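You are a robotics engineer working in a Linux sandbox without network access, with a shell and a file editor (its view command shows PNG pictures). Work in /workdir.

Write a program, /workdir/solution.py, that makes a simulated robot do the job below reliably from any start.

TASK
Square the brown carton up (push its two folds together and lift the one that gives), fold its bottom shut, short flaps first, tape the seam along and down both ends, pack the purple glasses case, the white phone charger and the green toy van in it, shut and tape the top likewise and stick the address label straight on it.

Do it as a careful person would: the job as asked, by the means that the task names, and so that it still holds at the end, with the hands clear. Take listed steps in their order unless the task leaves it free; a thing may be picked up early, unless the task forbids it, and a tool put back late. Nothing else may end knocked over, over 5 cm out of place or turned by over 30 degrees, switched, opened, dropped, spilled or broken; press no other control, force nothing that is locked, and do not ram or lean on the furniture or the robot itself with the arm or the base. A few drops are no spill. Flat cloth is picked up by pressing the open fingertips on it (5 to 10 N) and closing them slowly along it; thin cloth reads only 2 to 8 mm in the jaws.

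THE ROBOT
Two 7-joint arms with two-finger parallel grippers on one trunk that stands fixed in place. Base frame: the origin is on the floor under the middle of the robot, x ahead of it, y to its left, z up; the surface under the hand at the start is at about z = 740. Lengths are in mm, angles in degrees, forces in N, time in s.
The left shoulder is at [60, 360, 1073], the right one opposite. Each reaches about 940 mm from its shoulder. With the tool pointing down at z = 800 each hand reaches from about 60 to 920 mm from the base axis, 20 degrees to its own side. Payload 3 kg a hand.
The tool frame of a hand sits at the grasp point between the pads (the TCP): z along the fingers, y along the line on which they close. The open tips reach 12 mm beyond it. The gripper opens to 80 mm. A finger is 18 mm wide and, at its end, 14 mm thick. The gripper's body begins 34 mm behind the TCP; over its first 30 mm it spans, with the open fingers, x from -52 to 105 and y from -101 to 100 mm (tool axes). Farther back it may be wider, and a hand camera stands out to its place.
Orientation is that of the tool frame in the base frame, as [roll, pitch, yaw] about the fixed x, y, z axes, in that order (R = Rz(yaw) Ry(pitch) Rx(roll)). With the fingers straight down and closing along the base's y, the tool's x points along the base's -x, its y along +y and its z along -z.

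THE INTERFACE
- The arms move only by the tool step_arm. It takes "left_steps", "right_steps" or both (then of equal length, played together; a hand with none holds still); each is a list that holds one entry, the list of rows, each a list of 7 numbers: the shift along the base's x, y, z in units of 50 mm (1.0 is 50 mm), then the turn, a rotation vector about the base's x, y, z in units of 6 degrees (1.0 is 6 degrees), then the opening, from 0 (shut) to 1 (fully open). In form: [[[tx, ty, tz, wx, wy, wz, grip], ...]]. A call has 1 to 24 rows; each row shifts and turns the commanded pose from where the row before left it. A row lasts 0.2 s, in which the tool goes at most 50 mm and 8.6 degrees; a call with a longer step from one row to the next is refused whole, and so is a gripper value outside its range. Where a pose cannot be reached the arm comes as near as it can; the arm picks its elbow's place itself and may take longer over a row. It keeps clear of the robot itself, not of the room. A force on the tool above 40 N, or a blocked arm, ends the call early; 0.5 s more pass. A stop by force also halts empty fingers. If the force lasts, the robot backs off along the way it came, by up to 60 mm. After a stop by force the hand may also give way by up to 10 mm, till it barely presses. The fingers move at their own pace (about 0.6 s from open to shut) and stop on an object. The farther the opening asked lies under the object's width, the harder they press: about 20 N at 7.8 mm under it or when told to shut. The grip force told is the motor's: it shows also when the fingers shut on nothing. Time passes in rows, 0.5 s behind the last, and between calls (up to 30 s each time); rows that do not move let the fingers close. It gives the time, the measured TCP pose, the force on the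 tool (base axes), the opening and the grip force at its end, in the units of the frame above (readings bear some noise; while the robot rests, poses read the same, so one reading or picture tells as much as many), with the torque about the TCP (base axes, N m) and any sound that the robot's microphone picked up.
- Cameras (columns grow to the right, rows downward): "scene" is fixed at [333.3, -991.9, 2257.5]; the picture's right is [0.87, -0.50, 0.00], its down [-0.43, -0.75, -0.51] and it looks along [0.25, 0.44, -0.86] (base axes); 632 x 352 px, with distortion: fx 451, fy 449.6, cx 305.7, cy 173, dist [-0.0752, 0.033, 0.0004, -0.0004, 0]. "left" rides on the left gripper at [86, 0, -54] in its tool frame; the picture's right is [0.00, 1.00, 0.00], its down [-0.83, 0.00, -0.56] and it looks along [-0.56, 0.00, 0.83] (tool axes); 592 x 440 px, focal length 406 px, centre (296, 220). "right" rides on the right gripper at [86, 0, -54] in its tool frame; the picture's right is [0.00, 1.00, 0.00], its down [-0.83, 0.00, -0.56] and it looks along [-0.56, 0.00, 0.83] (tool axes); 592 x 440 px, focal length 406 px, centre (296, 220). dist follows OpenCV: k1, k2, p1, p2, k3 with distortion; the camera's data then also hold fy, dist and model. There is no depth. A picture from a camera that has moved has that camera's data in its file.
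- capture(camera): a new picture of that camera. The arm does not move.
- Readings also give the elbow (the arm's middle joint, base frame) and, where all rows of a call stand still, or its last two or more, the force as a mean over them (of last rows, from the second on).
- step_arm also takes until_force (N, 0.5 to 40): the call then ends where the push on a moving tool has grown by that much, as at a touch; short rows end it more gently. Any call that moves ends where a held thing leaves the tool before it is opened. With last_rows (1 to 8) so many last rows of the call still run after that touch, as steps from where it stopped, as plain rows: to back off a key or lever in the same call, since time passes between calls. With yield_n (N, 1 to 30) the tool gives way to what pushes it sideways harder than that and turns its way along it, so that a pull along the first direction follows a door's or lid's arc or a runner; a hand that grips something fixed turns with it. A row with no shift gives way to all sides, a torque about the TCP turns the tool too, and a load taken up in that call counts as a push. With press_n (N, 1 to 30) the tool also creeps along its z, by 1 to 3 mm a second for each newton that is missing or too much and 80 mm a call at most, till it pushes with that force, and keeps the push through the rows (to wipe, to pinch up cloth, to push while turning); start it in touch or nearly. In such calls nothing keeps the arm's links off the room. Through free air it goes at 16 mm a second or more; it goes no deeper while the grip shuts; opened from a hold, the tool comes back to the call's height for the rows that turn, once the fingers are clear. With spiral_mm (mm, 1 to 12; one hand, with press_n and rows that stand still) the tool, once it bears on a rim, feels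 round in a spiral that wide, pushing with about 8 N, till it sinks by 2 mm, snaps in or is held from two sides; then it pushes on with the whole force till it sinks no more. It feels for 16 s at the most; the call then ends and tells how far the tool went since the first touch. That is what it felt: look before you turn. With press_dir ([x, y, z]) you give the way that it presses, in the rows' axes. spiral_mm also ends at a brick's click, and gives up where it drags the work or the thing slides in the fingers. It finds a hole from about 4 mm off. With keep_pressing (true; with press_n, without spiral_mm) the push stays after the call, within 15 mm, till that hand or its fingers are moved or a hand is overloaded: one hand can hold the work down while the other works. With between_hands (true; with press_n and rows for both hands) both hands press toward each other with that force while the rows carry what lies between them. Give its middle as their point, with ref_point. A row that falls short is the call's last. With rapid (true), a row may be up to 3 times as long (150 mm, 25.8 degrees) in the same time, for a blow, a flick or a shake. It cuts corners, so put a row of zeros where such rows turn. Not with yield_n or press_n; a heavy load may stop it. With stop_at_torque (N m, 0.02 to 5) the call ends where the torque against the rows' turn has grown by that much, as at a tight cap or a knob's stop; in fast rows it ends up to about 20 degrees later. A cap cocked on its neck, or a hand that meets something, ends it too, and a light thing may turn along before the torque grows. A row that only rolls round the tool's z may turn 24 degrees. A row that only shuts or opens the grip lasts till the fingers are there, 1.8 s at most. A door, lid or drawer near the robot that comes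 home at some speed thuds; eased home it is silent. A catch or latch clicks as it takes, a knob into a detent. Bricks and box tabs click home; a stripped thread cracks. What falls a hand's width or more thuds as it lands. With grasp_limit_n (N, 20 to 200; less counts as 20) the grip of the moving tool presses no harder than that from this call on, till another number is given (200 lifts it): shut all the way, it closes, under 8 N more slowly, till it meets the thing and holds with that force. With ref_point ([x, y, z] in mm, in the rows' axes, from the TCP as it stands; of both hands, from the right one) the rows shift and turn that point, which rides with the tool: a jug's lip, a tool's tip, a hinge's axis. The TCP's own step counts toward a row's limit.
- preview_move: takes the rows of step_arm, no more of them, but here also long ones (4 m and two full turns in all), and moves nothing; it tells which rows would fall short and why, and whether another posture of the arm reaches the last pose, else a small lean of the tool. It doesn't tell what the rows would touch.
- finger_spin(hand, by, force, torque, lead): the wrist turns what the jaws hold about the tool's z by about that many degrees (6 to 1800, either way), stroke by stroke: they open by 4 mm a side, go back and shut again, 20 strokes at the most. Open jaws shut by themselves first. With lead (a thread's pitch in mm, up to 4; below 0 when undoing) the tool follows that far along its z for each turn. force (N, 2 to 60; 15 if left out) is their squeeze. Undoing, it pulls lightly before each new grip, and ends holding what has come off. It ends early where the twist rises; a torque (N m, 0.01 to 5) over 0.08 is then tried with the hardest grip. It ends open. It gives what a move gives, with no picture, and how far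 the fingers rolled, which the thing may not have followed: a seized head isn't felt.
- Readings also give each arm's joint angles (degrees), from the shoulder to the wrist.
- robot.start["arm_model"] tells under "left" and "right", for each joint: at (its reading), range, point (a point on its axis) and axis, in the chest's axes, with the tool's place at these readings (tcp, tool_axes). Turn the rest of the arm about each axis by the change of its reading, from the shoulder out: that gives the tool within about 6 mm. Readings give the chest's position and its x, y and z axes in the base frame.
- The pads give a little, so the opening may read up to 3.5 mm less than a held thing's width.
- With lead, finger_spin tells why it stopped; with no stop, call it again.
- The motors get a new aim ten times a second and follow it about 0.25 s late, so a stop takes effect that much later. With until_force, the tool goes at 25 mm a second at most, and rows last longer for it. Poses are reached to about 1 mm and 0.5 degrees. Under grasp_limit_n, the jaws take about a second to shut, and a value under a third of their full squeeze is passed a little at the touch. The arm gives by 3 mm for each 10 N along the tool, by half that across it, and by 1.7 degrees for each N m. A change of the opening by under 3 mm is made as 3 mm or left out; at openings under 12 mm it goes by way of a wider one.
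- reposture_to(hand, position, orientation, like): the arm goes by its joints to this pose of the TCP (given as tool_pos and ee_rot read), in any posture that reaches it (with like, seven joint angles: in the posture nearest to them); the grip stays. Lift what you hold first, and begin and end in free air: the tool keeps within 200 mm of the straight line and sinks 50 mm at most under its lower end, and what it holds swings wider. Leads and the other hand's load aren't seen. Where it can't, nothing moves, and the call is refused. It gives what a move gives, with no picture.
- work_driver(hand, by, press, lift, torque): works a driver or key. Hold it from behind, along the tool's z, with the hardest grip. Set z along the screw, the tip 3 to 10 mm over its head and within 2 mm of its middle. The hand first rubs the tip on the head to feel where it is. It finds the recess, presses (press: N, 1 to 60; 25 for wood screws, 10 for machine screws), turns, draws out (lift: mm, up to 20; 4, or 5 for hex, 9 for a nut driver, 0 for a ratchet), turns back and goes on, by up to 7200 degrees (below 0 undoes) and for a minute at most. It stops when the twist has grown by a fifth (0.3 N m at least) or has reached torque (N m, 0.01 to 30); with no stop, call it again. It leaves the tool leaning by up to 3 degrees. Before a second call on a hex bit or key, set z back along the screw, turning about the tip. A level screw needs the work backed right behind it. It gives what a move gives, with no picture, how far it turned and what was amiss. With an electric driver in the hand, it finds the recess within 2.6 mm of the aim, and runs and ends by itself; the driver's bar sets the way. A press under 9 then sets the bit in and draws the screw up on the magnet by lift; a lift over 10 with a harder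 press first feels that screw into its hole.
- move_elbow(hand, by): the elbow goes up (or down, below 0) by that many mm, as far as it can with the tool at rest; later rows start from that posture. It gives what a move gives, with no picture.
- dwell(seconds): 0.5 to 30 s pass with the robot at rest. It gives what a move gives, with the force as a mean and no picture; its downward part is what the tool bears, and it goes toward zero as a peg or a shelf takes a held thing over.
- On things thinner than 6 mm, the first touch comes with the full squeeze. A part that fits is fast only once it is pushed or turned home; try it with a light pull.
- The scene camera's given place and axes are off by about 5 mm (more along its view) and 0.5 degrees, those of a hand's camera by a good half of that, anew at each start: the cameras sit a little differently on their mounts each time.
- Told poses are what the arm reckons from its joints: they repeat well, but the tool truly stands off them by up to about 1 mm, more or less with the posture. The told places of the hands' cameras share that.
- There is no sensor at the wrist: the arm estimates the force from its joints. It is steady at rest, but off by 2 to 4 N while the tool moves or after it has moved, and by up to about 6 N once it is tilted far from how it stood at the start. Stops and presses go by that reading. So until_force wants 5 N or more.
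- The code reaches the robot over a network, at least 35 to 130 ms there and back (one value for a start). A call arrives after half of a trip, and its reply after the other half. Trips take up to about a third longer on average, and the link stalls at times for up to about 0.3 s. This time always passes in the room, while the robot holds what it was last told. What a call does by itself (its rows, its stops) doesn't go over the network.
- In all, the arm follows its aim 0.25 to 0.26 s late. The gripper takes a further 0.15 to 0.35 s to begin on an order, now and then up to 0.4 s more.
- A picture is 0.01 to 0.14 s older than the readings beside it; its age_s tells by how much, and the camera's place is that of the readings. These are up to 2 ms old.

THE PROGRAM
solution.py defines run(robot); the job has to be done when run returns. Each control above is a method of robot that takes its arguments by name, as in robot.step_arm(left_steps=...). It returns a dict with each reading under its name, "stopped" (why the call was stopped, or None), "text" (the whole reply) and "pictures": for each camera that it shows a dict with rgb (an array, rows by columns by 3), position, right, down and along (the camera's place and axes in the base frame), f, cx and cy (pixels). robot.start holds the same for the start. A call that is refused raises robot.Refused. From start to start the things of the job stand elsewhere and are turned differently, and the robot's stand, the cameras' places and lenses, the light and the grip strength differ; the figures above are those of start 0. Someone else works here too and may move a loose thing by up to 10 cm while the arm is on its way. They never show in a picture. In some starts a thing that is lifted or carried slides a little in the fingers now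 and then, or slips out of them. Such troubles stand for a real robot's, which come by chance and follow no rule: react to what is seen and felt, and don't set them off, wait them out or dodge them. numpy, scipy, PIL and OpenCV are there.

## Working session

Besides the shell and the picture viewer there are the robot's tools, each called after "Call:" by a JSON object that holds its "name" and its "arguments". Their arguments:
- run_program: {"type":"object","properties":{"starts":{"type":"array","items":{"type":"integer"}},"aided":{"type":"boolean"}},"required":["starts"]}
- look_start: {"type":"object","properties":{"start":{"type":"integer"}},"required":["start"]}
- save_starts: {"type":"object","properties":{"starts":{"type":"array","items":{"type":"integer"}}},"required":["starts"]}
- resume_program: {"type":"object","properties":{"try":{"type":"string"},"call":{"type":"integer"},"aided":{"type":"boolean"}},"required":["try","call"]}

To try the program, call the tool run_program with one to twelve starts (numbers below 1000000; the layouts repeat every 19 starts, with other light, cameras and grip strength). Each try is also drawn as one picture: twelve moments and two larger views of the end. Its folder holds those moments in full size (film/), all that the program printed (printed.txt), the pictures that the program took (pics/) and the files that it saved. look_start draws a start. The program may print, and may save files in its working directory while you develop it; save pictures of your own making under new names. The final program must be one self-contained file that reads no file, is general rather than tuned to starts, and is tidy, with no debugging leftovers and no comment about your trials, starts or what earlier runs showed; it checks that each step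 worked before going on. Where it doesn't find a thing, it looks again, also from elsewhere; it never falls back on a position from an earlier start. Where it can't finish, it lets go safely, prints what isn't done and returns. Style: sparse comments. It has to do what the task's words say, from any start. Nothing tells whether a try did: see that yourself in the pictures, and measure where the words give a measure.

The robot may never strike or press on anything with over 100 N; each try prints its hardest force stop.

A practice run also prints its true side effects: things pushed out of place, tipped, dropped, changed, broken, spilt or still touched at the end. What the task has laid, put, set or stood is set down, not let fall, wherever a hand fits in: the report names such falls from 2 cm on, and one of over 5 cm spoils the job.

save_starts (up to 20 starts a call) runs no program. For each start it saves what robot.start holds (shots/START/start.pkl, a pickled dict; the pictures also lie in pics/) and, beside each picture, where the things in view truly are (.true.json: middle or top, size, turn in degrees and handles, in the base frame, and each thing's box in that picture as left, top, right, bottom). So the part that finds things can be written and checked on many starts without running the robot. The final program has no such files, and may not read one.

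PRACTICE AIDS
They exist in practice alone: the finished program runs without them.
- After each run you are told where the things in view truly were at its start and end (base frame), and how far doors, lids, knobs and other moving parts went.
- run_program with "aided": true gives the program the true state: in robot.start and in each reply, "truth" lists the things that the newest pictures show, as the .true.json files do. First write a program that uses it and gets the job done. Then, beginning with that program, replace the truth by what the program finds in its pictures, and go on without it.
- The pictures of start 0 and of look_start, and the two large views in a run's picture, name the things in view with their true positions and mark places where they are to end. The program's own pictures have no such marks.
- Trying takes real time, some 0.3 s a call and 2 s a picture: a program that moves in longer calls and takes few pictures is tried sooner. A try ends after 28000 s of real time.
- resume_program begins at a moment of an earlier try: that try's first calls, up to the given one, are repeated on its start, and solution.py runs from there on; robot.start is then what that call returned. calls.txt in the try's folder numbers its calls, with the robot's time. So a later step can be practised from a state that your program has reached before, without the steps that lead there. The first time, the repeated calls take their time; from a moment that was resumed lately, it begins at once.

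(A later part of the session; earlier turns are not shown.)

```bash
cd /workdir && wc -l solution.py src/*.py && cat src/p4_job.py
```

```text
  1768 solution.py
    94 src/dbg.py
    14 src/mk.py
   216 src/p1_base.py
   329 src/p2_vision.py
   171 src/p3_plan.py
  1052 src/p4_job.py
  3644 total


# ---------------------------------------------------------------- the job

GUN_GRIP, GUN_ROLLER, GUN_TIP = vec(-74, -27, 29), vec(107.5, -61, 29), vec(115, -61, 0)
GUN_GAP, GUN_HOLD = 23, down(-X, 5)
WHITE_THINGS = (LABEL, VAN, CHARGER)
OVER_FLAPS = LOW_RIM + FLAP + 60
LOOKOUTS = ({'left': (536, 110, 1176), 'right': (536, -430, 1176)}, {'left': (600, -40, 1100), 'right': (600, -600, 1100)},
            {'left': (600, 270, 1100), 'right': (600, -250, 1100)})


def over_carton(h, pose, top, apart=150):
    return at(pose, top + 240) + vec(-30, SIDE[h] * apart, 0), down(SIDE[h] * Y, 5)


def on_flap(hinge, out, angle, camera, r=66, gap=None, lean=0):
    """Fingers astride a flap that stands up from its hinge, bent outward by the angle."""
    d = Z * cos(angle) + out * sin(angle)
    return hinge + r * d, frame(-d * cos(lean) - camera * sin(lean), camera), gap


def on_short_flaps(middle, shear, turn=0, bends=(0, 0), lift=0, r=66, gap=None):
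    """Both hands astride the short bottom flaps of the standing carton."""
    G = rot(Z, turn - max(0, shear - 90) / 2)
    out, along = G @ level(shear), G @ level(shear + 90)
    return [on_flap(at(middle, HIGH_RIM + lift) + s * (LONG / 2 * G @ Y + BOARD / 2 * out - 28 * along),
                    s * out, bend, s * along, r, gap) for s, bend in zip((1, -1), bends)]


def on_long_flap(h, pose, angle, r=66, gap=None):
    out = SIDE[h] * level(pose[2] + 90)
    return on_flap(at(pose, LOW_RIM + BOARD) + HALF_SHORT * out, out, angle, -level(pose[2]), r, gap)


def on_gun(pose, rear=0):
    return placed(GUN_GRIP - rear * X, pose), rot(Z, pose[2]) @ GUN_HOLD


def handy(pose):
    """The gun's pose, moved toward the right arm as far as its reach needs."""
    p, R = on_gun(pose)
    return pose + within_reach('right', p, R, 15) - p


def tipping(pose):
    """The right hand's poses that tip the gun up on its nose."""
    (p, R), nose = on_gun(pose), placed(GUN_TIP, pose)
    tips = [rot(level(pose[2] + 90), pitch) for pitch in range(5, 56, 5)]
    return [(within_reach('right', nose + T @ (p - nose), T @ R, 15), T @ R) for T in tips]


class Strip:
    """One strip of tape. The gun is led by its roller's axle: x along the seam, z above the carton's top, and its pitch."""
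    FAR, NEAR = LONG / 2 + BOARD, -LONG / 2 - BOARD

    def __init__(self, arms, middle, G):
        self.arms, self.middle, self.G, self.roller = arms, middle, G, GUN_ROLLER

    def gun(self, x, z, pitch, y=0, sag=0):
        axes = self.G @ np.column_stack([(cos(pitch), 0, -sin(pitch)), (sin(pitch), 0, cos(pitch)), -Y])
        return self.middle + self.G @ vec(x, y, z) + axes @ (GUN_GRIP - self.roller), axes @ rot(Z, sag) @ GUN_HOLD

    def lead(self, *points, **options):
        self.arms.move('right', *(self.gun(*point) for point in points), **options)

    def approach(self):
        """Keeps close over the table, so that the gun cannot fall far."""
        low = TABLE + 26 - self.middle[2]
        self.lead((self.FAR + 10, low, 60, -340), (self.FAR + 40, low, 85, -180), (self.FAR + 22, -50, 85), step=25, turn=5)

    def withdraw(self):
        self.lead((self.FAR + 40, -20, 85), (self.FAR + 40, -20, 85, -180), (self.FAR + 10, -20, 60, -340))

    def up_far_end(self):
        """A weak grip gives way to the roller's push, so the hand goes on pressing deeper as it rises."""
        a, far = self.arms, self.FAR
        weak, hanging = np.clip((33 - a.now['right_grasp_force']) / 10, 0, 1.2), a.force('right')[2]
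        for wall in far + vec(1, -3, -8) - 9 * weak:
            a.heard = ''
            self.lead((far + 15, -50, 80), step=8)
            self.lead((wall + 4, -45, 80), (wall, -42, 80), (wall - 6 * weak, -23, 80), step=4)
            if a.heard.endswith('rip'):
                break
            self.lead((far + 20, -23, 80), step=8)
        else:
            raise Trouble('the tape did not take')
        a.heard = ''
        self.lead((wall + 1 - 11 * weak, -4, 80), (far + 4 - 8 * weak, 8, 80), (far + 3, 22, 83), (far - 7, 24, 87),
                  (far - 7, 17, 87), step=5, turn=3)
        a.bear_down('right', hanging + 8)
        height = a.p('right')[2] - self.gun(far - 7, 0, 87)[0][2]
        self.lead((far - 55, height, 85), step=6)
        # What stands out above the usual height has slid through the fingers.
        self.roller = GUN_ROLLER + np.clip(height - 14, 0, 14) * X

    def along_and_down(self):
        near = self.NEAR
        self.lead((self.FAR - 100, 9.5, 45), (0, 7.5, 32), step=8, turn=4)
        self.lead((near + 5, 7.5, 32), step=10)
        self.lead((near - 3, 9, 29), (near - 10, 8, 25), (near - 15, 4, 21), (near - 16, -3, 17), (near - 14, -7, 17),
                  step=4, turn=3)
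        self.lead((near - 7, -9, 17), (near - 7, -31, 17), step=6)

    def cut(self, snug):
        """Tips the blade onto the near end. A gap wider than snug tells how far the gun sags between the fingers."""
        a, near = self.arms, self.NEAR
        a.heard = ''
        for pitch, z, depth in ((35, -35, 5), (48, -38, 5), (53, -38, 6), (58, -38, 7), (62, -38, 9), (62, -38, 13)):
            sag = np.clip((a.gap('right') - snug - .2) / .3, 0, 9)
            self.lead((near + depth - max(12, 27 * cos(112 - pitch)), z, pitch, 0, sag), step=6, turn=3)
            if a.heard.endswith('snap'):
                return self.lead((near - 35, -42, pitch), step=6)
        raise Trouble('the tape was not cut')

    def leave(self):
        self.lead((self.NEAR - 40, 45, 60), (self.NEAR + 20, 70, 40, -260))


class Job:
    def __init__(self, robot):
        self.robot, self.arms = robot, Arms(robot)
        self.calibration, self.pose = {}, {}
        self.table = self.near_edge = self.site = self.seam = self.gun_home = None
        self.busy, self.lifted, self.tumbled, self.taped = set(), set(), set(), set()
        self.loads, self.carriers = {}, ()

    # ------------------------------------------------------------ looking

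    def view(self, h):
        picture = self.robot.capture(camera=h)['pictures'][h]
        if h not in self.calibration:
            self.calibration[h] = calibrate(picture)
        return View(picture, self.calibration[h])

    def look_from(self, poses, over=None):
        self.arms.go(**{h: self.arms.path(h, p, R, 80, over) + [(None, None, 80, 2)] for h, (p, R, *_) in poses.items()})
        return [self.view(h) for h in poses]

    def apart_from_its_like(self, shape, views):
        if shape not in WHITE_THINGS:
            return views
        parts = [part for other in WHITE_THINGS if other is not shape and other.name in self.pose
                 for part in other.parts(self.pose[other.name])]
        return [v.without(parts).without_floor(self.table) for v in views]

    def find(self, shape, views):
        score, pose = shape.search(self.apart_from_its_like(shape, views), self.table, self.pose.get(shape.name))
        found = score > (.42 if shape.name in self.tumbled else .68)
        if found:
            self.pose[shape.name] = pose
        return found

    def look_round(self, places):
        return self.look_from({h: (p, DOWN) for h, p in places.items() if h not in self.busy}, 1100)

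    def hunt(self, shape):
        """Looks all over the table. What isn't seen may have tumbled, and may fit its shape less well from then on."""
        for places in LOOKOUTS:
            with suppress(Trouble):
                if self.find(shape, self.look_round(places)):
                    return
        self.tumbled.add(shape.name)
        raise Trouble(f'the {shape.name} is not to be seen')

    def close_in(self, shape, hover, over=None):
        """Looks at a thing from the poses that hover gives for its pose, till it is where it was expected."""
        for _ in range(5):
            before = self.pose[shape.name]
            if not self.find(shape, self.look_from(hover(before), over)):
                self.hunt(shape)
                if np.hypot(*(self.pose[shape.name][:2] - before[:2])) < 20:
                    self.tumbled.add(shape.name)
                continue
            change = self.pose[shape.name][:3] - before[:3]
            if np.hypot(*change[:2]) < 20 and abs(wrap(change[2], 180)) < 15:
                return self.pose[shape.name]
        raise Trouble(f'the {shape.name} could not be located')

    def watch(self, shape, top, hands=HANDS, apart=150):
        """Looks at the carton from above its sides; gives its middle on the table and its axes."""
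        pose = self.close_in(shape, lambda q: {h: over_carton(h, q, top, apart) for h in hands}, top + 60)
        return at(pose, 0), rot(Z, pose[2])

    def others(self, *skip, **carton):
        things = {name: pose for name, pose in self.pose.items() if name in BULK and name not in skip}
        return {**things, **{kind + ' carton': pose for kind, pose in carton.items()}}

    def survey(self):
        views = self.look_round(LOOKOUTS[0])
        self.table = cv2.convexHull(np.float32(np.vstack([v.table() for v in views])))
        for shape in (LYING, GUN, LABEL, CASE, VAN, CHARGER):
            if not self.find(shape, views):
                self.hunt(shape)
        self.near_edge = next(x for x in range(400, 800) if inside(self.table, (x, -150)) > 0)
        label = self.pose['label']
        beside = min(label[1] - k * sin(label[2]) for k in (57, 200))
        self.site = vec(max(648, self.near_edge + 88), np.clip(beside - 160, -205, -130), 0)
        # At a distant site the tape gun reaches the far end only if the seam is turned toward its arm.
        self.seam = max(-18, .3 * (648 - self.site[0]))

    # ------------------------------------------------------------ carrying things

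    def lower(self, h, p, margin=10):
        self.arms.move(h, (p + margin * Z,), step=25)
        return self.arms.move(h, (p - 8 * Z,), step=5, until_force=6)

    def holds(self, h, width):
        return abs(self.arms.gap(h) - width + 1) < max(5, .42 * width)

    def take(self, h, p, R, width, gap, lift):
        """Feels its way down to a grasp and lifts the thing; False, with the hand drawn back, where it isn't there."""
        a = self.arms
        blocked = a.move(h, (p,), until_force=12)
        if not blocked:
            a.shut(h)
        if not blocked and self.holds(h, width):
            self.loads[h] = p, R, gap, lift
            self.busy.add(h)
            a.move(h, (p - lift * R[:, 2],), step=18)
            if self.holds(h, width):
                return True
        self.release(h, gap, max(0, (a.p(h) - p) @ R[:, 2] + lift) + 20)
        return False

    def put(self, p, R, over):
        """Sets the left hand's load down at this grasp pose."""
        *_, gap, lift = self.loads['left']
        self.arms.travel('left', p - lift * R[:, 2], R, over=over)
        self.lower('left', p)
        self.release('left', gap, lift)

    def release(self, h, gap, by):
        self.loads.pop(h, None)
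        self.busy.discard(h)
        self.arms.back_off(h, by, gap)

    def pick(self, item, others, packing, over):
        """Takes an item in the left hand and gives its pose and the style of the grasp; None where there is no room."""
        a = self.arms

        def plan(pose):
            return item.best_grasp(pose, others, packing, azimuth('left', a.R('left')))

        for _ in range(4):
            pose = self.close_in(item.shape, lambda q: {'left': item.hover(*plan(q)[1:])}, over)
            room, pose, style = plan(pose)
            if room < (3 if packing else -2):
                return None
            p, R = item.grasp(pose, *style)
            a.travel('left', p - 60 * R[:, 2], R, item.gap)
            if self.take('left', p, R, item.width, item.gap, 55):
                return pose, style
        raise Trouble(f'the {item.name} could not be picked up')

    def park(self, item, others, least_y, over):
        grasp = self.pick(item, others, False, over)
        if grasp:
            spot = item.best_spot(*grasp, {**others, 'open carton': at(self.site, self.seam)}, self.table, least_y)
            self.put(*item.grasp(spot, *grasp[1]), over)
            self.pose[item.name] = spot
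        return bool(grasp)

    def clear_table(self):
        """Puts the things to pack out of the way of the work on the carton."""
        carton = self.pose['carton']
        fixed = self.others(*(item.name for item in ITEMS))
        taken = place_to_open(carton, fixed, self.near_edge)
        opened = place_to_open(vec(*taken[:2], -90, taken[3]), fixed, self.near_edge)
        least_y = max(folds(taken)[0][1] + 145, folds(opened)[0][1] + 145, self.site[1] + 215)
        for _ in range(3):
            left = [item for item in ITEMS if placed(item.top, self.pose[item.name])[:, 1].min() < least_y - 5]
            if not left:
                return
            for item in sorted(left, key=lambda item: -self.pose[item.name][1]):
                self.park(item, self.others(item.name, flat=carton), least_y, TABLE + 130)
        raise Trouble('the table could not be cleared')

    # ------------------------------------------------------------ squaring the carton up

    def look_at_folds(self):
        def hover(pose):
            return {h: (at(p, TABLE + 190), R) for h, (p, R, _) in zip(HANDS, on_folds(pose, squeeze=-10))}

        return self.close_in(LYING, hover, TABLE + 150)

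    def drag(self, goal):
        """Slides the flat carton under the right hand's fingertips."""
        a = self.arms

        def hover(q):
            return {'right': (at(q, TABLE + 330) - 110 * X, DOWN)}

        a.travel('left', vec(560, 200, 1050), down(Y), 80, TABLE + 190)
        pose = self.close_in(LYING, hover, TABLE + 150)
        a.travel('right', at(pose, TABLE + 45), down(level(pose[2] - 90)))
        a.move('right', (at(pose, TABLE + 20),), step=6)
        a.move('right', (at(pose + (goal - pose) * 1.03, TABLE + 20),), step=8)
        a.move('right', (at(a.p('right'), TABLE + 150),), step=25)
        self.pose['carton'] = goal

    def open_carton(self):
        """Pushes the folds together and lifts the right one, so that the carton stays a little open."""
        a = self.arms
        for _ in range(8):
            goal = place_to_open(self.pose['carton'], self.others(), self.near_edge)
            if np.hypot(*(goal - self.pose['carton'])[:2]) > 5:
                self.drag(goal)
            pose = self.look_at_folds()
            if room_at_folds(pose, self.others()) < 2:
                continue
            pose[3] = pose[3] if pose[3] > 5 else 2
            a.both([[(p + 40 * Z, R, gap) for p, R, gap in on_folds(pose, squeeze=-10)]])
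            if a.both([on_folds(pose, squeeze=-10)], until_force=13):
                continue
            if askew(pose):
                a.both([on_folds(pose, squeeze=4)], step=4)
                way = [on_folds(vec(*pose[:2], turn, pose[3]), squeeze=4) for turn in np.linspace(pose[2], -90, 6)[1:]]
< truncated lines 327-753 >
...e tape gun could not be laid ready again')

    # ------------------------------------------------------------ packing

    def turn_over(self):
        """Takes the carton between both hands by its long walls and rolls it onto its taped bottom."""
        a = self.arms
        middle, G = self.watch(BOTTOM_UP, HIGH_RIM + BOARD)
        shy_of_label = np.clip(self.site[0] + 175 - self.pose['label'][0], 0, 25)
        start, end = at(middle, TABLE + 112), at(self.site, TABLE + 76) - shy_of_label * X

        def hug(centre, G, roll, squeeze=7):
            lean = np.interp(roll, (0, 70, 110, 180), (12, 0, 0, -13))
            camera, corner, poses = G @ rot(Y, roll) @ -Z, -9 if lean > 0 else 9, []
            for s in (1, -1):
                out = s * G @ Y
                R = frame(camera * sin(lean) - out * cos(lean), camera)
                contact = centre + (HALF_SHORT + BOARD / 2 - squeeze) * out + corner * camera
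                poses.append((contact - R @ vec(corner, 0, 12), R, 80))
            return poses

        a.both([[(p + 230 * Z, down(SIDE[h] * Y, -25)) for h, (p, _, _) in zip(HANDS, hug(start, G, 0, -70))],
                hug(start + 70 * Z, G, 0, -45), hug(start + 40 * Z, G, 0, -12), hug(start, G, 0, -12)])
        free = a.force('left') - a.force('right')
        a.both([hug(start, G, 0)], step=5)
        high, self.carriers = at(middle, TABLE + 205), HANDS
        a.both([hug(high, G, 0)], step=15)
        if (a.force('left') - a.force('right') - free)[1] < 12:
            raise Trouble('the carton is not held between the hands')
        way = []
        for roll in range(10, 181, 10):
            k = roll / 180
            way.append(hug(high + at(end - start, 0) * k, rot(Z, self.pose['carton'][2] * (1 - k) + self.seam * k), roll))
        a.both(way, step=20, turn=6)
        G = rot(Z, self.seam)
        a.both([hug(end + 12 * Z, G, 180)], step=20)
        a.both([hug(end - 2 * Z, G, 180), hug(end - Z, G, 180, -10)], step=4)
        self.carriers = ()
        a.both([hug(end + 30 * Z, G, 180, -70), hug(end + 200 * Z, G, 180, -110)])
        a.both([[(at(end, 1120) + vec(-30, s * 260, 0), down(-s * Y)) for s in (1, -1)]])
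        self.pose['carton'] = np.r_[end[:2], self.seam, 0, 0, 0, 0]

    def spread_top(self):
        """Bends both long top flaps outward to make room for the hand."""
        a = self.arms
        for _ in range(3):
            middle, G = self.watch(OPEN_BOX, LOW_RIM + FLAP)
            angles = self.pose['carton'][3:5]
            if max(angles) < -35:
                return

            def pushing(angle, r, lift=0):
                poses = []
                for s, k in zip((1, -1), np.broadcast_to(angle, 2)):
                    out = s * G @ Y
                    R = down(out, -12)
                    contact = (at(middle, LOW_RIM + BOARD + lift) + HALF_SHORT * out + r * (Z * cos(k) + out * sin(k))
                               + BOARD / 2 * (Z * sin(k) - out * cos(k)))
                    poses.append((contact - R @ vec(9, 0, 12), R, 0))
                return poses

            first = np.minimum(-angles - 12, 20)
            a.both([pushing(first, 66, 80), pushing(first, 66)], step=25)
            a.both([pushing(k, 62) for k in (25, 45, 65, 82, 97, 75, 50, 35)] + [pushing(35, 62, 70)], step=12)
            self.pose['carton'][3:5] = -48
        raise Trouble('the top flaps do not stay open')

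    def within(self, x, z, tilt=0):
        """The left hand in the open carton. It is nearly as long, so it has to tilt to reach far off the middle."""
        pose, tilt = self.pose['carton'], tilt + np.interp(x, (-23, -18, 0), (14, 6, 0))
        return placed(vec(x - 2.5, -7, z), pose), rot(level(pose[2] + 90), tilt) @ down(level(pose[2] - 90), Item.LEAN)

    def along_carton(self, item):
        return at(self.pose[item.name][:2] - self.pose['carton'][:2], 0) @ level(self.pose['carton'][2])

    def middle_taken(self, item):
        return any(abs(self.along_carton(other)) < 50 for other in ITEMS[:ITEMS.index(item)])

    def shift_carton(self, to):
        if np.hypot(*(self.pose['carton'][:2] - to[:2])) > 45:
            self.slide_carton('right', to, 48)
            self.arms.back_off('right', 70, 30)

    def fetch(self, item):
        """Takes an item as it is to go in. One that lies too close to something is first put elsewhere."""
        def others():
            return self.others(item.name, open=self.pose['carton'])

        for _ in range(3):
            self.shift_carton(self.site)
            if self.pick(item, others(), True, OVER_FLAPS):
                return
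            for away in (0, 110):
                self.shift_carton(self.site - away * Y)
                if self.park(item, others(), self.site[1] + 200, OVER_FLAPS):
                    break
        raise Trouble(f'there is no room to take the {item.name}')

    def set_in(self, item, x):
        """Sets an item down in the carton, this far from its middle; gives how far above the floor it came to rest."""
        a = self.arms
        self.fetch(item)
        self.lifted.add(item.name)
        a.move('left', (at(a.p('left'), OVER_FLAPS),))
        self.watch(OPEN_BOX, LOW_RIM + FLAP, ('right',), 280)
        a.travel('left', *self.within(0, OVER_FLAPS - TABLE))
        p, R = self.within(x, 0, 0 if x else 4)
        tilt = angle_between(R, a.R('left'))
        height = BOARD + item.grip * cos(tilt) + item.width / 2 * sin(tilt)
        if not a.move('left', self.within(0, height + 40), (p + (height + 18) * Z, R), (p + (height + 10) * Z,),
                      step=10, turn=3, until_force=10):
            self.lower('left', p + height * Z)
        elif a.p('left')[2] > p[2] + height + 45:
            raise Trouble(f'the {item.name} does not go in')
        rest = a.p('left')[2] - p[2] - height
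        self.release('left', item.gap - (0 if x else 10), 22)
        return rest if rest > 15 else 0

    def push_aside(self, end, rest):
        """Lowers the shut fingers beside an item in the carton and opens them, which pushes it toward that end."""
        a, z, x = self.arms, 39 + rest, -18.5 * end - 1.5
        a.move('left', self.within(0, z + 36), (*self.within(x, z + 36), 0, 5), step=20, turn=4)
        a.move('left', self.within(x, z), step=10, until_force=10)
        a.move('left', (None, None, 54, 5), (*self.within(5 * end - 1, z), 54), (None, None, 80, 4),
               (*self.within(0, z + 12), 60), step=6)

    def look_in(self, item):
        """Whether the item is seen in the carton, on its floor or on top of another."""
        a = self.arms
        if a.p('left')[2] < LOW_RIM:
            a.move('left', (*self.within(0, 95), 80), step=30)
        p, R = self.within(0, OVER_FLAPS + 30 - TABLE)
        a.travel('left', p + 220 * Y, R, 80, OVER_FLAPS)
        self.watch(OPEN_BOX, LOW_RIM + FLAP, ('right',), 280)
        views = self.apart_from_its_like(item.shape, self.look_from({'left': self.within(0, OVER_FLAPS + 30 - TABLE)}))
        carton = self.pose['carton']
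        guesses = [np.r_[placed(vec(x, y, 0), carton)[:2], carton[2] + turn]
                   for x in range(-90, 91, 20) for y in (-35, 0, 35) for turn in range(0, 360, 45)]
        for rise in (0, 38):
            raised = [v.changed(place=v.place - rise * Z) for v in views]
            guesses.sort(key=lambda q: -item.shape.score(raised, q))
            score, pose = max((item.shape.fit(raised, q) for q in guesses[:4]), key=lambda fit: fit[0])
            if score > .45:
                self.pose[item.name] = pose
                return True
        return False

    def pack(self, item, x):
        """Packs an item in the carton's middle or, set down at x on a short flap, at that end."""
        end, rest = np.sign(x), 0
        if item.name in self.lifted and self.look_in(item):
            along = self.along_carton(item)
            end = abs(end) * np.sign(along) * (abs(along) > 18 and not self.middle_taken(item))
        else:
            rest = self.set_in(item, x)
        for _ in range(2):
            if end:
                self.push_aside(end, rest)
            if not self.look_in(item):
                raise Trouble(f'the {item.name} is not seen in the carton')
            if not end or self.along_carton(item) * end > item.width / 2 + 40:
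                return

    def pack_case(self):
        self.pack(ITEMS[0], -23)

    def pack_charger(self):
        self.pack(ITEMS[1], -18 * np.sign(self.along_carton(ITEMS[0])))

    def pack_van(self):
        self.pack(ITEMS[2], 0)

    # ------------------------------------------------------------ labelling

    def label_pinch(self, pose, z):
        """The pose that holds the label's near third bent up, the rest lying at this pose and height."""
        d = level(pose[2])
        R = frame(d * cos(50) - Z * sin(50), np.cross(Z, d))
        return at(pose, z) - 19 * d - 35 * R[:, 2], R

    def peel_label(self):
        a = self.arms

        def hover(pose):
            d = level(pose[2])
            return {'left': (at(pose, TABLE + 215) - 110 * d, down(-d))}

        pose = self.close_in(LABEL, hover, TABLE + 215)
        d = level(pose[2])
        p, R = self.label_pinch(pose, TABLE + 75.5)
        astride = at(pose, TABLE + 74) - 41 * d - 12 * R[:, 2]
        a.move('left', (astride - 25 * d + 110 * Z, R, 28), (astride - 25 * d + 45 * Z,))
        if a.move('left', (astride - 25 * d,), (astride,), until_force=12):
            raise Trouble('something is in the way to the label')
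        a.move('left', ((2 * astride + p) / 3, R, 28, 2), (p, R, 0, 4), (None, None, 0, 5))
        a.move('left', (p - 10 * d + 40 * Z,), step=6)
        a.move('left', (p - 50 * d + 150 * Z,), step=12)
        if LABEL.score([self.view('left')], pose) > .5:
            raise Trouble('the label did not come off its feeder')
        self.busy.add('left')

    def stick_label(self):
        a = self.arms
        top = LOW_RIM + 1.5 * BOARD
        middle, G = self.watch(SHUT_BOX, top, ('right',), 200)
        along, across = G @ X, G @ Y
        centre = at(middle, top) - 13 * along - 43 * across
        p, R = self.label_pinch(np.r_[centre[:2], self.pose['carton'][2]], top + 1)
        press = down(along, -18)

        def pressing(x, y, z):
            return centre + G @ vec(x, y, z) - press @ vec(9, 0, 12), press

        if 'left' in self.busy:
            a.go(left=[(p + 12 * along + 110 * Z, R)], right=a.path('right', *pressing(90, -160, 170), 80))
            a.move('left', (p + 14 * along + 62 * Z,), step=15)
            a.move('left', (p + 10 * along + 25 * Z,), (p,), step=5)
            a.move('right', pressing(90, -68, 110), pressing(70, -68, 50), pressing(46, -68, 8), step=30)
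            a.move('right', pressing(46, -68, -5), step=4)
            self.busy.discard('left')
            a.move('left', (None, None, 14, 4), (p - 8 * along - 8 * Z,), (p - 60 * along - 8 * Z,), step=4)
            a.move('left', (p - 90 * along + 60 * Z,), (p + vec(-90, 260, 120),))
            a.move('right', pressing(46, -68, 25), step=15)
        else:
            a.go(left=[(at(middle, 1100) + 300 * Y,)], right=a.path('right', *pressing(42, 0, 100), 30))
        for x in (42, 4, -22, -44):
            a.move('right', (*pressing(x, 0, 25), 30), pressing(x, 0, 6), step=20)
            a.move('right', pressing(x, 0, -5), (None, None, None, 2), pressing(x, 0, 6), pressing(x, 0, 25), step=5)
        self.pose['label'] = np.r_[centre[:2], self.pose['carton'][2]]
        self.watch(STUCK_LABEL, top)
        if abs(wrap(self.pose['label'][2] - self.pose['carton'][2], 180)) > 6:
            raise Trouble('the label is askew')

    # ------------------------------------------------------------ the whole

    def steps(self):
        return (('find the things', self.survey), ('make room', self.clear_table), ('open the carton', self.erect),
                ('square it and fold its short bottom flaps', self.fold_bottom_short_flaps),
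                ('fold its long bottom flaps', self.fold_bottom_long_flaps), ('tape the bottom', self.tape_bottom),
                ('turn the carton over', self.turn_over), ('spread its top flaps', self.spread_top),
                ('pack the case', self.pack_case), ('pack the charger', self.pack_charger), ('pack the van', self.pack_van),
                ('fold the short top flaps', self.fold_top_short_flaps), ('fold the long top flaps', self.fold_top_long_flaps),
                ('tape the top', self.tape_top), ('peel the label off', self.peel_label),
                ('stick the label on', self.stick_label))

    def loaded(self, h):
        return h in self.loads and self.arms.gap(h) > 10

    def put_back(self, h):
        a, (p, R, *_) = self.arms, self.loads[h]

        def set_down():
            return self.put(p, R, TABLE + 230) if h == 'left' else self.lay_gun()

        with suppress(Trouble):
            clear = at(a.p(h), max(a.p(h)[2], 1000) + 60)
            a.move(h, (clear,), (clear + SIDE[h] * max(0, 260 - SIDE[h] * (clear - self.site)[1]) * Y,), step=25)
            return set_down()
        with suppress(Trouble):
            if self.loaded(h):
                a.reposture(h, p - 280 * R[:, 2], R)
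                set_down()

    def let_go(self):
        """Sets down what the hands hold, but for the label, and lifts them clear. Nothing is let fall."""
        a = self.arms
        with suppress(Trouble):
            if self.carriers:
                a.go(**{h: [(a.p(h) - 150 * Z,)] for h in self.carriers}, until_force=7)
        self.carriers = ()
        for h in HANDS[::-1]:
            if self.loaded(h):
                self.put_back(h)
            if self.loaded(h):
                continue
            with suppress(Trouble):
                if h in self.busy and h not in self.loads and a.gap(h) < 1.5:
                    a.back_off(h, 60)
                else:
                    self.release(h, min(80, a.gap(h) + 25), 60)
            with suppress(Trouble):
                a.move(h, (at(a.p(h), max(a.p(h)[2], 1100)),), step=30)
            with suppress(Trouble):
                if h not in self.busy and a.p(h)[2] > 1050:
                    a.reposture(h, vec(LOOKOUTS[0][h]) + SIDE[h] * 60 * Y, DOWN)

    def attempt(self, step):
        """Gives a step six tries; where all fail, tells what went wrong."""
        for _ in range(6):
            try:
                return step()
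            except Exception as why:
                trouble = why
                self.let_go()
            if self.loads:
                break
        return trouble


def run(robot):
    job = Job(robot)
    steps = job.steps()
    for i, (_, step) in enumerate(steps):
        trouble = job.attempt(step)
        if trouble:
            print(f'Stopped: {trouble}. Not done:', ', '.join(name for name, _ in steps[i:]))
            return
    print('The carton is packed, taped and labelled.')
```

```bash
cd /workdir && sed -n 325,560p src/p4_job.py
```

```text
            fall = (55, 2, 21), (40, 1, 20), (28, 0, 18), (21, -3, 14), (17, -8, 10), (17, -20, 8)
            a.both([on_folds(pose, *s) for s in rise + fall], step=9)
            self.pose['carton'] = pose + np.r_[at(level(pose[2]) * SHORT / 2 * (cos(18) - cos(pose[3])), 0), 18 - pose[3]]
            if self.look_at_folds()[3] > 13:
                return
        raise Trouble('the carton did not open')

    def stand_up(self):
        """Takes the upper bottom flap, stands the carton on its top flaps and brings it to the site."""
        a = self.arms
        pose = self.pose['carton']
        left, _, u = folds(pose)
        w = np.cross(Z, u)
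        hinge = left + (SHORT * cos(pose[3]) + 110) * u + (SHORT * sin(pose[3]) + 2) * Z - 50 * w

        def pitched(angle):
            return frame(w * cos(angle) - Z * sin(angle), u)

        R = pitched(45)
        p = hinge - 54 * w + (4 + max(0, 18 - pose[3]) * 2) * Z
        a.go(left=a.path('left', self.site + vec(-60, 400, 1150), down(Y, 5), 80, 1000),
             right=a.path('right', p - 50 * w + 80 * Z, R, 50, p[2] + 130) + [(p - 45 * w,)])
        a.move('right', (p,), step=10)
        a.move('right', (hinge - 72 * R[:, 2], R, 0, 5), (None, None, 0, 4), step=10)
        if not self.holds('right', 6.5):
            raise Trouble('the fingers missed the bottom flap')
        end, way, self.carriers = hinge + 15 * w - 30 * u, [], ('right',)
        self.lifted.add('carton')
        for r in (20, 45, 60, 75, 90):
            R = pitched(max(r, 45))
            height = TABLE + 2 + 185 * sin(r) + 66 * cos(r) + (8 if r < 90 else 25)
            way.append((at(hinge + (end - hinge) * r / 90, height) - 70 * R[:, 2], R))
        a.move('right', *way, step=20, turn=5)
        middle = self.upright_site()
        grip = middle + SHORT / 2 * level(28 - 90) + vec(BOARD / 2, 10, HIGH_RIM + BOARD + 66)
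        a.move('right', (grip + 28 * Z, down(-Y)), step=20, turn=4)
        a.move('right', (grip + 14 * Z,), step=20)
        a.move('right', (grip - 16 * Z,), step=5, until_force=6)
        self.carriers = ()
        if not self.holds('right', 6.5):
            raise Trouble('the carton slipped out of the fingers')
        a.back_off('right', 150, 30)
        a.reposture('right', middle + vec(-30, -260, 1240), down(-Y, 5))
        self.pose['carton'] = np.r_[middle[:2], -90, 27]

    def erect(self):
        if 'carton' in self.lifted:
            views = self.look_round(LOOKOUTS[0])
            (standing_fit, upright), (lying_fit, flat) = (shape.search(views, self.table) for shape in (STANDING, LYING))
            if max(standing_fit, lying_fit) < .6:
                raise Trouble('the carton is not to be seen')
            self.pose['carton'] = upright if standing_fit > lying_fit else flat
            if standing_fit > lying_fit:
                return
        self.open_carton()
        self.stand_up()

    def upright_site(self):
        return vec(max(640, self.near_edge + 108), self.site[1], 0)

    def square(self):
        """Shears the standing carton past square by its short flaps, so that it stays square."""
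        a = self.arms
        for _ in range(3):
            self.watch(STANDING, HIGH_RIM + FLAP, apart=210)
            pose = self.pose['carton']
            turn, shear = pose[2] + 90, pose[3]
            a.go(**{h: a.path(h, *w) for h, w in zip(HANDS, on_short_flaps(pose, shear, turn, r=135, gap=44))})
            a.both([on_short_flaps(pose, shear, turn)], step=25)
            a.shut(*HANDS)
            if all(self.holds(h, 5) for h in HANDS):
                break
            a.both([[(None, None, 44, 4)] * 2, on_short_flaps(pose, shear, turn, r=135)], step=25)
        else:
            raise Trouble('the fingers missed the short flaps')
        middle, start = self.upright_site(), at(pose, 0)
        way = [on_short_flaps(start + (middle - start) * k, shear + (90 - shear) * k, turn * (1 - k), (6, 6), 4)
               for k in np.linspace(0, 1, 5)]
        way += [on_short_flaps(middle, s, 0, (6, 6), 4) for s in (105, 120, 135, 120, 105, 90.5)]
        way += [on_short_flaps(middle, 90.5, 0, bends) for bends in ((6, 6), (25, 20), (48, 35), (70, 45), (50, 22), (30, 0))]
        a.both(way, step=12, turn=5)
        if not all(self.holds(h, 5) for h in HANDS):
            raise Trouble('a short flap slipped out of the fingers')

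    # ------------------------------------------------------------ folding

    def tuck(self, h, hinge, out, R, deepest):
        """Bends a short flap that stands between the fingers inward, past flat, so that it stays down."""
        def pushing(angle, r, lean=0):
            G = rot(np.cross(out, Z), lean)
            contact = hinge + r * (Z * cos(angle) - out * sin(angle)) + BOARD / 2 * (out * cos(angle) + Z * sin(angle))
            return contact + G @ (12 * Z - out * (20 if angle <= 90 else 14)), G @ R, 40 if angle <= 90 else 0

        past = [pushing(*s) for s in ((100, 41), (115, 41), (128, 42), (145, 42), (160, 42, 8), (171, 44, 15)) if s[0] <= deepest]
        self.arms.move(h, (*pushing(8, 54), 4), *(pushing(angle, 54) for angle in (20, 40, 60, 75, 90)), step=8)
        self.arms.move(h, (*pushing(93, 41), 5), *past, step=6, turn=4)
        self.arms.move(h, *past[::-1], (hinge - 54 * out + 52 * Z,), (hinge - 20 * out + 130 * Z,), step=15)

    def fold_bottom_short_flaps(self):
        """Tucks each short flap while the other hand steadies the carton, then turns the seam to run along x."""
        a = self.arms
        self.square()
        middle = at(self.upright_site(), HIGH_RIM)
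        hinge = middle + vec(-28, -HALF_LONG, 0)
        a.move('right', (hinge + vec(0, 8, 66), down(X), 16, 3))
        self.tuck('right', hinge, -Y, down(X), 171)
        near = middle + vec(-HALF_SHORT, 0, BOARD)
        a.move('right', *(on_flap(near - 95 * Y, -X, 0, -Y, r, 40, 25) for r in (130, 68)), (None, None, 0, 6), step=30)
        if not self.holds('right', 5):
            raise Trouble('the fingers missed the near flap')
        hinge = middle + vec(28, HALF_LONG, 0)
        a.move('left', *(on_short_flaps(middle, 90, 0, (bend, 0))[0] for bend in (15, 0)), step=12)
        a.move('left', (hinge + vec(0, -8, 66), DOWN, 16, 3))
        self.tuck('left', hinge, Y, DOWN, 171)
        a.move('left', (self.site + vec(-20, 260, 1060), down(Y), 40))
        a.move('right', (None, None, 36, 4), on_flap(near, -X, 0, -Y), (None, None, 0, 6), step=25)
        way = []
        for k in np.linspace(0, 1, 7):
            G, c = rot(Z, k * (90 + self.seam)), middle + k * (at(self.site, HIGH_RIM) - middle)
            way.append(on_flap(c + G @ vec(-HALF_SHORT, 0, BOARD + (2 if k < 1 else 0)), -G @ X, 0, -G @ Y))
        a.move('right', *way, step=15, turn=5)
        if not self.holds('right', 5):
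            raise Trouble('the near flap slipped out of the fingers')
        self.busy.add('right')
        self.pose['carton'] = np.r_[self.site[:2], self.seam, 0, 0]
        self.check_short_flaps(HIGH_RIM)

    def check_short_flaps(self, rim):
        """Looks for card where a short flap would show if it still stood up."""
        pose = self.pose['carton']
        view, = self.look_from({'left': over_carton('left', pose, rim + 30)}, rim + FLAP + 40)
        for x in (HALF_LONG, -HALF_LONG):
            area, card, _, _ = view.overlap([placed(block((x,), (-60, 30), (60, FLAP)) + (rim - TABLE) * Z, pose)], 'card')
            if card > .5 * area:
                raise Trouble('a short flap still stands up')

    def fold_long_flaps(self, shape, rim, shift=0):
        """Folds the left flap while the right hand steadies the carton, and bears down on it while the right is folded."""
        a, held = self.arms, 'right' in self.busy
        if not held:
            self.watch(shape, rim + FLAP)
        pose = self.pose['carton']
        middle, G, starts = at(pose, rim), rot(Z, pose[2]), dict(zip(HANDS, pose[3:]))

        def pushing(h, angle, r):
            out = SIDE[h] * G @ Y
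            R = down(out, -30)
            contact = (middle + BOARD * Z + HALF_SHORT * out + (shift if h == 'left' else 0) * G @ X
                       + r * (Z * cos(angle) - out * sin(angle)) + BOARD / 2 * (out * cos(angle) + Z * sin(angle)))
            return contact - R @ vec(-9 if angle < 60 else 9, 0, 12), R, 50

        arc = (-25, 76), (0, 72), (20, 66), (40, 60), (59, 56), (75, 40), (90, 40)
        for h in HANDS if held else sorted(HANDS, key=starts.get, reverse=True):
            if h in self.busy:
                self.release(h, max(30, a.gap(h)), 70)
            lead = []
            if starts[h] < -20:
                p, R, gap = pushing(h, starts[h], FLAP)
                lead = [(p + 18 * R[:, 2] + k * SIDE[h] * G @ Y, R, gap) for k in (16, 0)]
            p, R, gap = lead[0] if lead else pushing(h, *arc[0])
            a.travel(h, at(p, middle[2] + 130) + 15 * SIDE[h] * G @ Y, R, gap)
            a.move(h, (p,), step=25)
            a.move(h, *lead[1:], *(pushing(h, *s) for s in arc), step=9)
            a.bear_down(h)
        a.both([[pushing(h, *s) for h in HANDS] for s in ((75, 40), (59, 56), (40, 66), (30, 110))], step=15)
        self.pose['carton'] = np.r_[pose[:3], 47, 47]
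        self.watch(shape, rim + BOARD)
        if min(self.pose['carton'][3:]) < 30:
            raise Trouble('the long flaps stand open')

    def fold_bottom_long_flaps(self):
        self.fold_long_flaps(BOTTOM_UP, HIGH_RIM)

    def slide_carton(self, h, to, bend):
        """Takes the open carton by the long flap on that hand's side and slides it to this place."""
        a = self.arms
        for _ in range(3):
            self.watch(OPEN_BOX, LOW_RIM + FLAP)
            pose = self.pose['carton']
            splay = -pose[3 + HANDS.index(h)]
            a.travel(h, *on_long_flap(h, pose, splay, 125, 44), over=1040)
            if not a.move(h, on_long_flap(h, pose, splay), until_force=12):
                a.shut(h)
            if self.holds(h, 5):
                pose[:3] = at(to, self.seam)
                return a.move(h, on_long_flap(h, pose, bend), step=8, turn=3)
            a.back_off(h, 70, 44)
        raise Trouble('the fingers missed the long top flap')

    def fold_top_short_flaps(self):
        """The left hand holds the carton by its long flap while the right bends the short flaps in and holds them down."""
        a = self.arms
        self.slide_carton('left', self.site, 60)
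        _, right, *short = self.pose['carton'][3:]
        middle, G = at(self.site, LOW_RIM), rot(Z, self.seam)
        along, across, R = G @ X, G @ Y, down(-G @ Y)
        for out, angle in zip((along, -along), short):
            hinge = middle + HALF_LONG * out + 25 * across
            top = hinge - 70 * sin(angle) * out
            a.move('right', (top + 130 * Z, R, 50), (top + 66 * Z,), step=30)
            self.tuck('right', hinge, out, R, 128)
        p = middle - 62 * across + (BOARD / 2 + 13) * Z
        a.move('right', (p + 110 * Z, down(-across, 12), 80), (p + 50 * Z,), step=30)
        a.move('right', (p,), step=8)
        a.move('left', on_long_flap('left', self.pose['carton'], 48), step=8, turn=4)
        a.back_off('left', 50, 30)
        self.busy.add('right')
        self.pose['carton'] = np.r_[self.site[:2], self.seam, -48, right]
        self.check_short_flaps(LOW_RIM)

    def fold_top_long_flaps(self):
        self.fold_long_flaps(SHUT_BOX, LOW_RIM, -70)

    # ------------------------------------------------------------ taping

    def find_gun(self):
        def hover(pose):
            p, R = on_gun(pose)
            return {'right': (p + R @ vec(25, 0, -170), R)}

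        return self.close_in(GUN, hover, 1000)

    def grip_gun(self, pose, rear=0):
        p, R = on_gun(pose, rear)
        self.arms.move('right', (p - 60 * R[:, 2], R, 50))
        if not self.take('right', p, R, GUN_GAP, 50, 0):
            return False
        self.gun_home = pose if self.gun_home is None else self.gun_home
        return True

    def slide_gun(self, pose, goal):
        """Slides the gun over the table, held as far back on its handle as the reach needs."""
        rear = next((r for r in range(0, 100, 5) if min(reach_left('right', *on_gun(q, r)) for q in (pose, goal)) > 8), 100)
        if self.grip_gun(pose, rear):
            del self.loads['right']
            self.arms.move('right', on_gun(goal, rear), step=10, turn=3)
```

```bash
cd /workdir && sed -n 560,756p src/p4_job.py
```

```text
            self.arms.move('right', on_gun(goal, rear), step=10, turn=3)
            self.release('right', 50, 130)
            self.pose['tape gun'] = goal

    def take_gun(self):
        """Tips the gun up on its nose to lift it, as it could sag if held level; gives how it first lay in the hand."""
        for _ in range(5):
            pose = self.find_gun()
            if reach_left('right', *on_gun(pose)) < 5:
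                self.slide_gun(pose, handy(pose))
            elif self.grip_gun(pose):
                looks = self.view('right').handle_width(), self.arms.gap('right')
                way = tipping(pose)
                self.arms.move('right', *way, (way[-1][0] + 16 * Z,), step=20)
                return looks
        raise Trouble('the tape gun could not be picked up')

    def lay_gun(self):
        """Sets the gun down on its nose and lowers its handle."""
        a, pose = self.arms, handy(self.gun_home)
        way = [on_gun(pose), *tipping(pose)]
        p, R = way[-1]
        a.travel('right', p + 60 * Z, R)
        self.lower('right', p, 30)
        early = max(0, a.p('right')[2] - p[2]) / (len(way) - 1)
        a.move('right', *[(p + (3 + k * early) * Z, R) for k, (p, R) in enumerate(way)][::-1], step=20)
        self.lower('right', way[0][0], 3)
        self.release('right', 50, 130)

    def slide_gun_home(self):
        for _ in range(2):
            pose = self.find_gun()
            if np.hypot(*(pose - self.gun_home)[:2]) < 15 and abs(wrap(pose[2] - self.gun_home[2])) < 10:
                break
            self.slide_gun(pose, self.gun_home)
        self.gun_home = None

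    def bring_gun(self, strip):
        """Takes the gun to the far end, and takes it anew if it has slipped on the way; gives the fingers' gap."""
        for regrips_left in (2, 1, 0):
            width, snug = self.take_gun()
            strip.approach()
            if not regrips_left or abs(self.view('right').handle_width() - width) < .16 * width:
                return snug
            strip.withdraw()
            self.lay_gun()

    def lay_strip(self, shape, top):
        """Lays one strip up the far end, along the seam and down the near end, while the left hand holds the flaps down."""
        a = self.arms
        middle, G = self.watch(shape, top)
        middle, along, across = at(middle, top), G @ X, G @ Y
        span = middle - (80 - max(0, self.near_edge + 95 - middle[0])) * along
        a.go(left=a.path('left', span + 100 * Z, down(-along), 80), right=[(a.p('right') - 130 * Y,)])
        a.move('left', (span + 17 * Z,), step=10)
        a.move('left', (span + 7 * Z,), step=4)
        a.bear_down('left')
        self.busy.add('left')
        strip = Strip(a, middle, G)
        snug = self.bring_gun(strip)
        strip.up_far_end()
        R = down(across, -45)
        p = middle + 62 * across - R @ vec(9, 0, 12)
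        a.move('left', (a.p('left') + 30 * Z,), (a.p('left') + 130 * across + 70 * Z,),
               (p + 30 * across + 60 * Z, R, 80), (p + 6 * Z,), step=25)
        a.move('left', (p - 4 * Z,), step=4)
        a.bear_down('left', 18)
        strip.along_and_down()
        torn = 'snap' in a.heard
        strip.cut(snug)
        self.pose['carton'] = np.r_[self.pose['carton'][:3], 88, 88]
        if not torn:
            self.taped.add(shape)
        strip.leave()
        self.lay_gun()
        self.release('left', 80, 70)

    def tape(self, shape, rim):
        top = rim + 1.5 * BOARD
        if self.gun_home is not None:
            self.restore_gun(shape)
        if shape not in self.taped:
            self.lay_strip(shape, top)
        self.slide_gun_home()
        if shape not in self.taped:
            raise Trouble('the tape tore')
        self.taped.remove(shape)
        self.check_tails(top)
        self.watch(shape, top)
        if min(self.pose['carton'][3:]) < 72:
            raise Trouble('the tape does not hold the flaps shut')

    def check_tails(self, top):
        """Looks at both end walls for the tape, which is redder than the card beside it."""
        middle, G = at(self.pose['carton'], top), rot(Z, self.pose['carton'][2])
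        ends = {'left': -G @ X, 'right': G @ X}
        views = self.look_from({h: (middle + 150 * out + 60 * SIDE[h] * Y + 90 * Z, down(out)) for h, out in ends.items()},
                               middle[2] + 90)
        for view, out in zip(views, ends.values()):
            wall = middle + (LONG / 2 + BOARD) * out
            tape, card = (view.redness(wall + block((0,), ys, (-14, -20, -26, -32)) @ G.T)
                          for ys in ((-8, 0, 8), (-62, -50, 50, 62)))
            if tape - card < .08:
                raise Trouble('the tape does not run down both ends')

    def tape_bottom(self):
        self.tape(BOTTOM_UP, HIGH_RIM)

    def tape_top(self):
        self.tape(SHUT_BOX, LOW_RIM)

    # ------------------------------------------------------------ after the gun has slipped

    def spot_gun(self, carton):
        """The way in which the gun lies, and its pose."""
        def look(p, camera):
            return self.look_from({'right': (p + 200 * camera, down(camera))}, 1100)[0].without(carton)

        for p, camera in (((740, -430, 1170), -X), ((770, -300, 1100), -Y), ((700, -620, 1100), Y)):
            score, handle = ANY_HANDLE.search([look(vec(p), camera)], self.table)
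            if score > .3:
                views = [look(vec(max(handle[0], 600), handle[1], 1120), camera) for camera in (-X, -Y)]
                return max((lie.match(views, handle, handle[2] + turn) for lie in LIES for turn in (0, 180)),
                           key=lambda match: match[0])[1:]
        raise Trouble('the tape gun is not to be seen')

    def seize_gun(self, p, R):
        self.arms.travel('right', p - 70 * R[:, 2], R, 60, 1060)
        self.take('right', p, R, GUN_GAP, 60, 0)
        return self.loads.pop('right', None)

    def drag_gun(self, lie, pose, goal):
        """Draws the gun into the open and, unless the hand has to lean for it, turns it there."""
        room, p, R = best_hold(lie, pose, self.others('tape gun', shut=self.pose['carton']))
        if room < -10:
            raise Trouble('the tape gun lies where it cannot be taken')
        if self.seize_gun(p, R):
            start, end = (placed(vec(-35, 0, 0), q) for q in (pose, goal))
            end[0] -= 0 if R[2, 2] < -.99 else 60
            turn = azimuth('right', rot(Z, goal[2] - pose[2]) @ R) - azimuth('right', R) if R[2, 2] < -.99 else 0
            way = [(p + vec(0, min(0, end[1] - start[1]), 2),)]
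            way += [(end + rot(Z, k) @ (p - start) + 2 * Z, rot(Z, k) @ R) for k in np.linspace(0, turn, 13)]
            self.arms.move('right', *way, step=15, turn=6)
            self.release('right', 60, 130)

    def tip_gun(self, lie, pose):
        """Leans the gun that stands on edge over, till it settles on its plate."""
        p, R = on_fallen_gun(lie, pose, -135)
        if self.seize_gun(p, R):
            way = [(at(p, max(p[2] + k / 8, TABLE - 20 + 1.85 * k)), rot(level(pose[2]), -k * np.sign(lie.roll)) @ R)
                   for k in (10, 20, 30, 40)]
            self.arms.move('right', *way, step=10, turn=4)
            self.release('right', 76, 130)

    def flip_gun(self, lie, pose):
        """Lets the upturned gun hang from a light grip on its handle's end, and lays it down on its other side."""
        a, d = self.arms, level(pose[2])
        p, R = on_fallen_gun(lie, pose, -168, 0)
        if not self.seize_gun(p, R):
            return
        try:
            top = p + 130 * d + 310 * Z
            a.move('right', (None, None, 0, 4), (p + 30 * d + 110 * Z,), (top,), step=15, grasp_limit_n=20)
            a.move('right', *a.path('right', top, down(-d)), (top + 70 * d, down(-d, -50)), turn=6)
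            arc = [(at(p, TABLE + 30 * sin(k) + 292 * cos(k)) + (285 - 310 * sin(k)) * d, down(-d, .6 * k - 54))
                   for k in range(15, 90, 10)]
            a.move('right', *arc, step=15, turn=5)
            self.lower('right', at(a.p('right'), TABLE + 30), 8)
            self.release('right', 60, 130)
        finally:
            a.move('right', (None,), grasp_limit_n=200)

    def restore_gun(self, carton):
        """Lays the gun ready to be taken again, however it has come to lie."""
        goal = vec(self.near_edge + 205, self.site[1] - 440, 0)
        for _ in range(8):
            lie, pose = self.spot_gun(carton.parts(self.pose['carton']))
            straight = abs(wrap(pose[2])) < 25
            if lie.roll == 0 and straight and pose[1] < goal[1] + 120 and reach_left('right', *on_gun(pose, 90)) > 8:
                self.pose['tape gun'] = at(pose, wrap(pose[2]))
                return
            if not straight or np.hypot(*(pose - goal)[:2]) > 50:
                self.drag_gun(lie, pose, goal)
            else:
                (self.flip_gun if lie.roll == 180 else self.tip_gun)(lie, pose)
        raise Trouble('the tape gun could not be laid ready again')

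    # ------------------------------------------------------------ packing

    def turn_over(self):
        """Takes the carton between both hands by its long walls and rolls it onto its taped bottom."""
        a = self.arms
        middle, G = self.watch(BOTTOM_UP, HIGH_RIM + BOARD)
        shy_of_label = np.clip(self.site[0] + 175 - self.pose['label'][0], 0, 25)
        start, end = at(middle, TABLE + 112), at(self.site, TABLE + 76) - shy_of_label * X

        def hug(centre, G, roll, squeeze=7):
```

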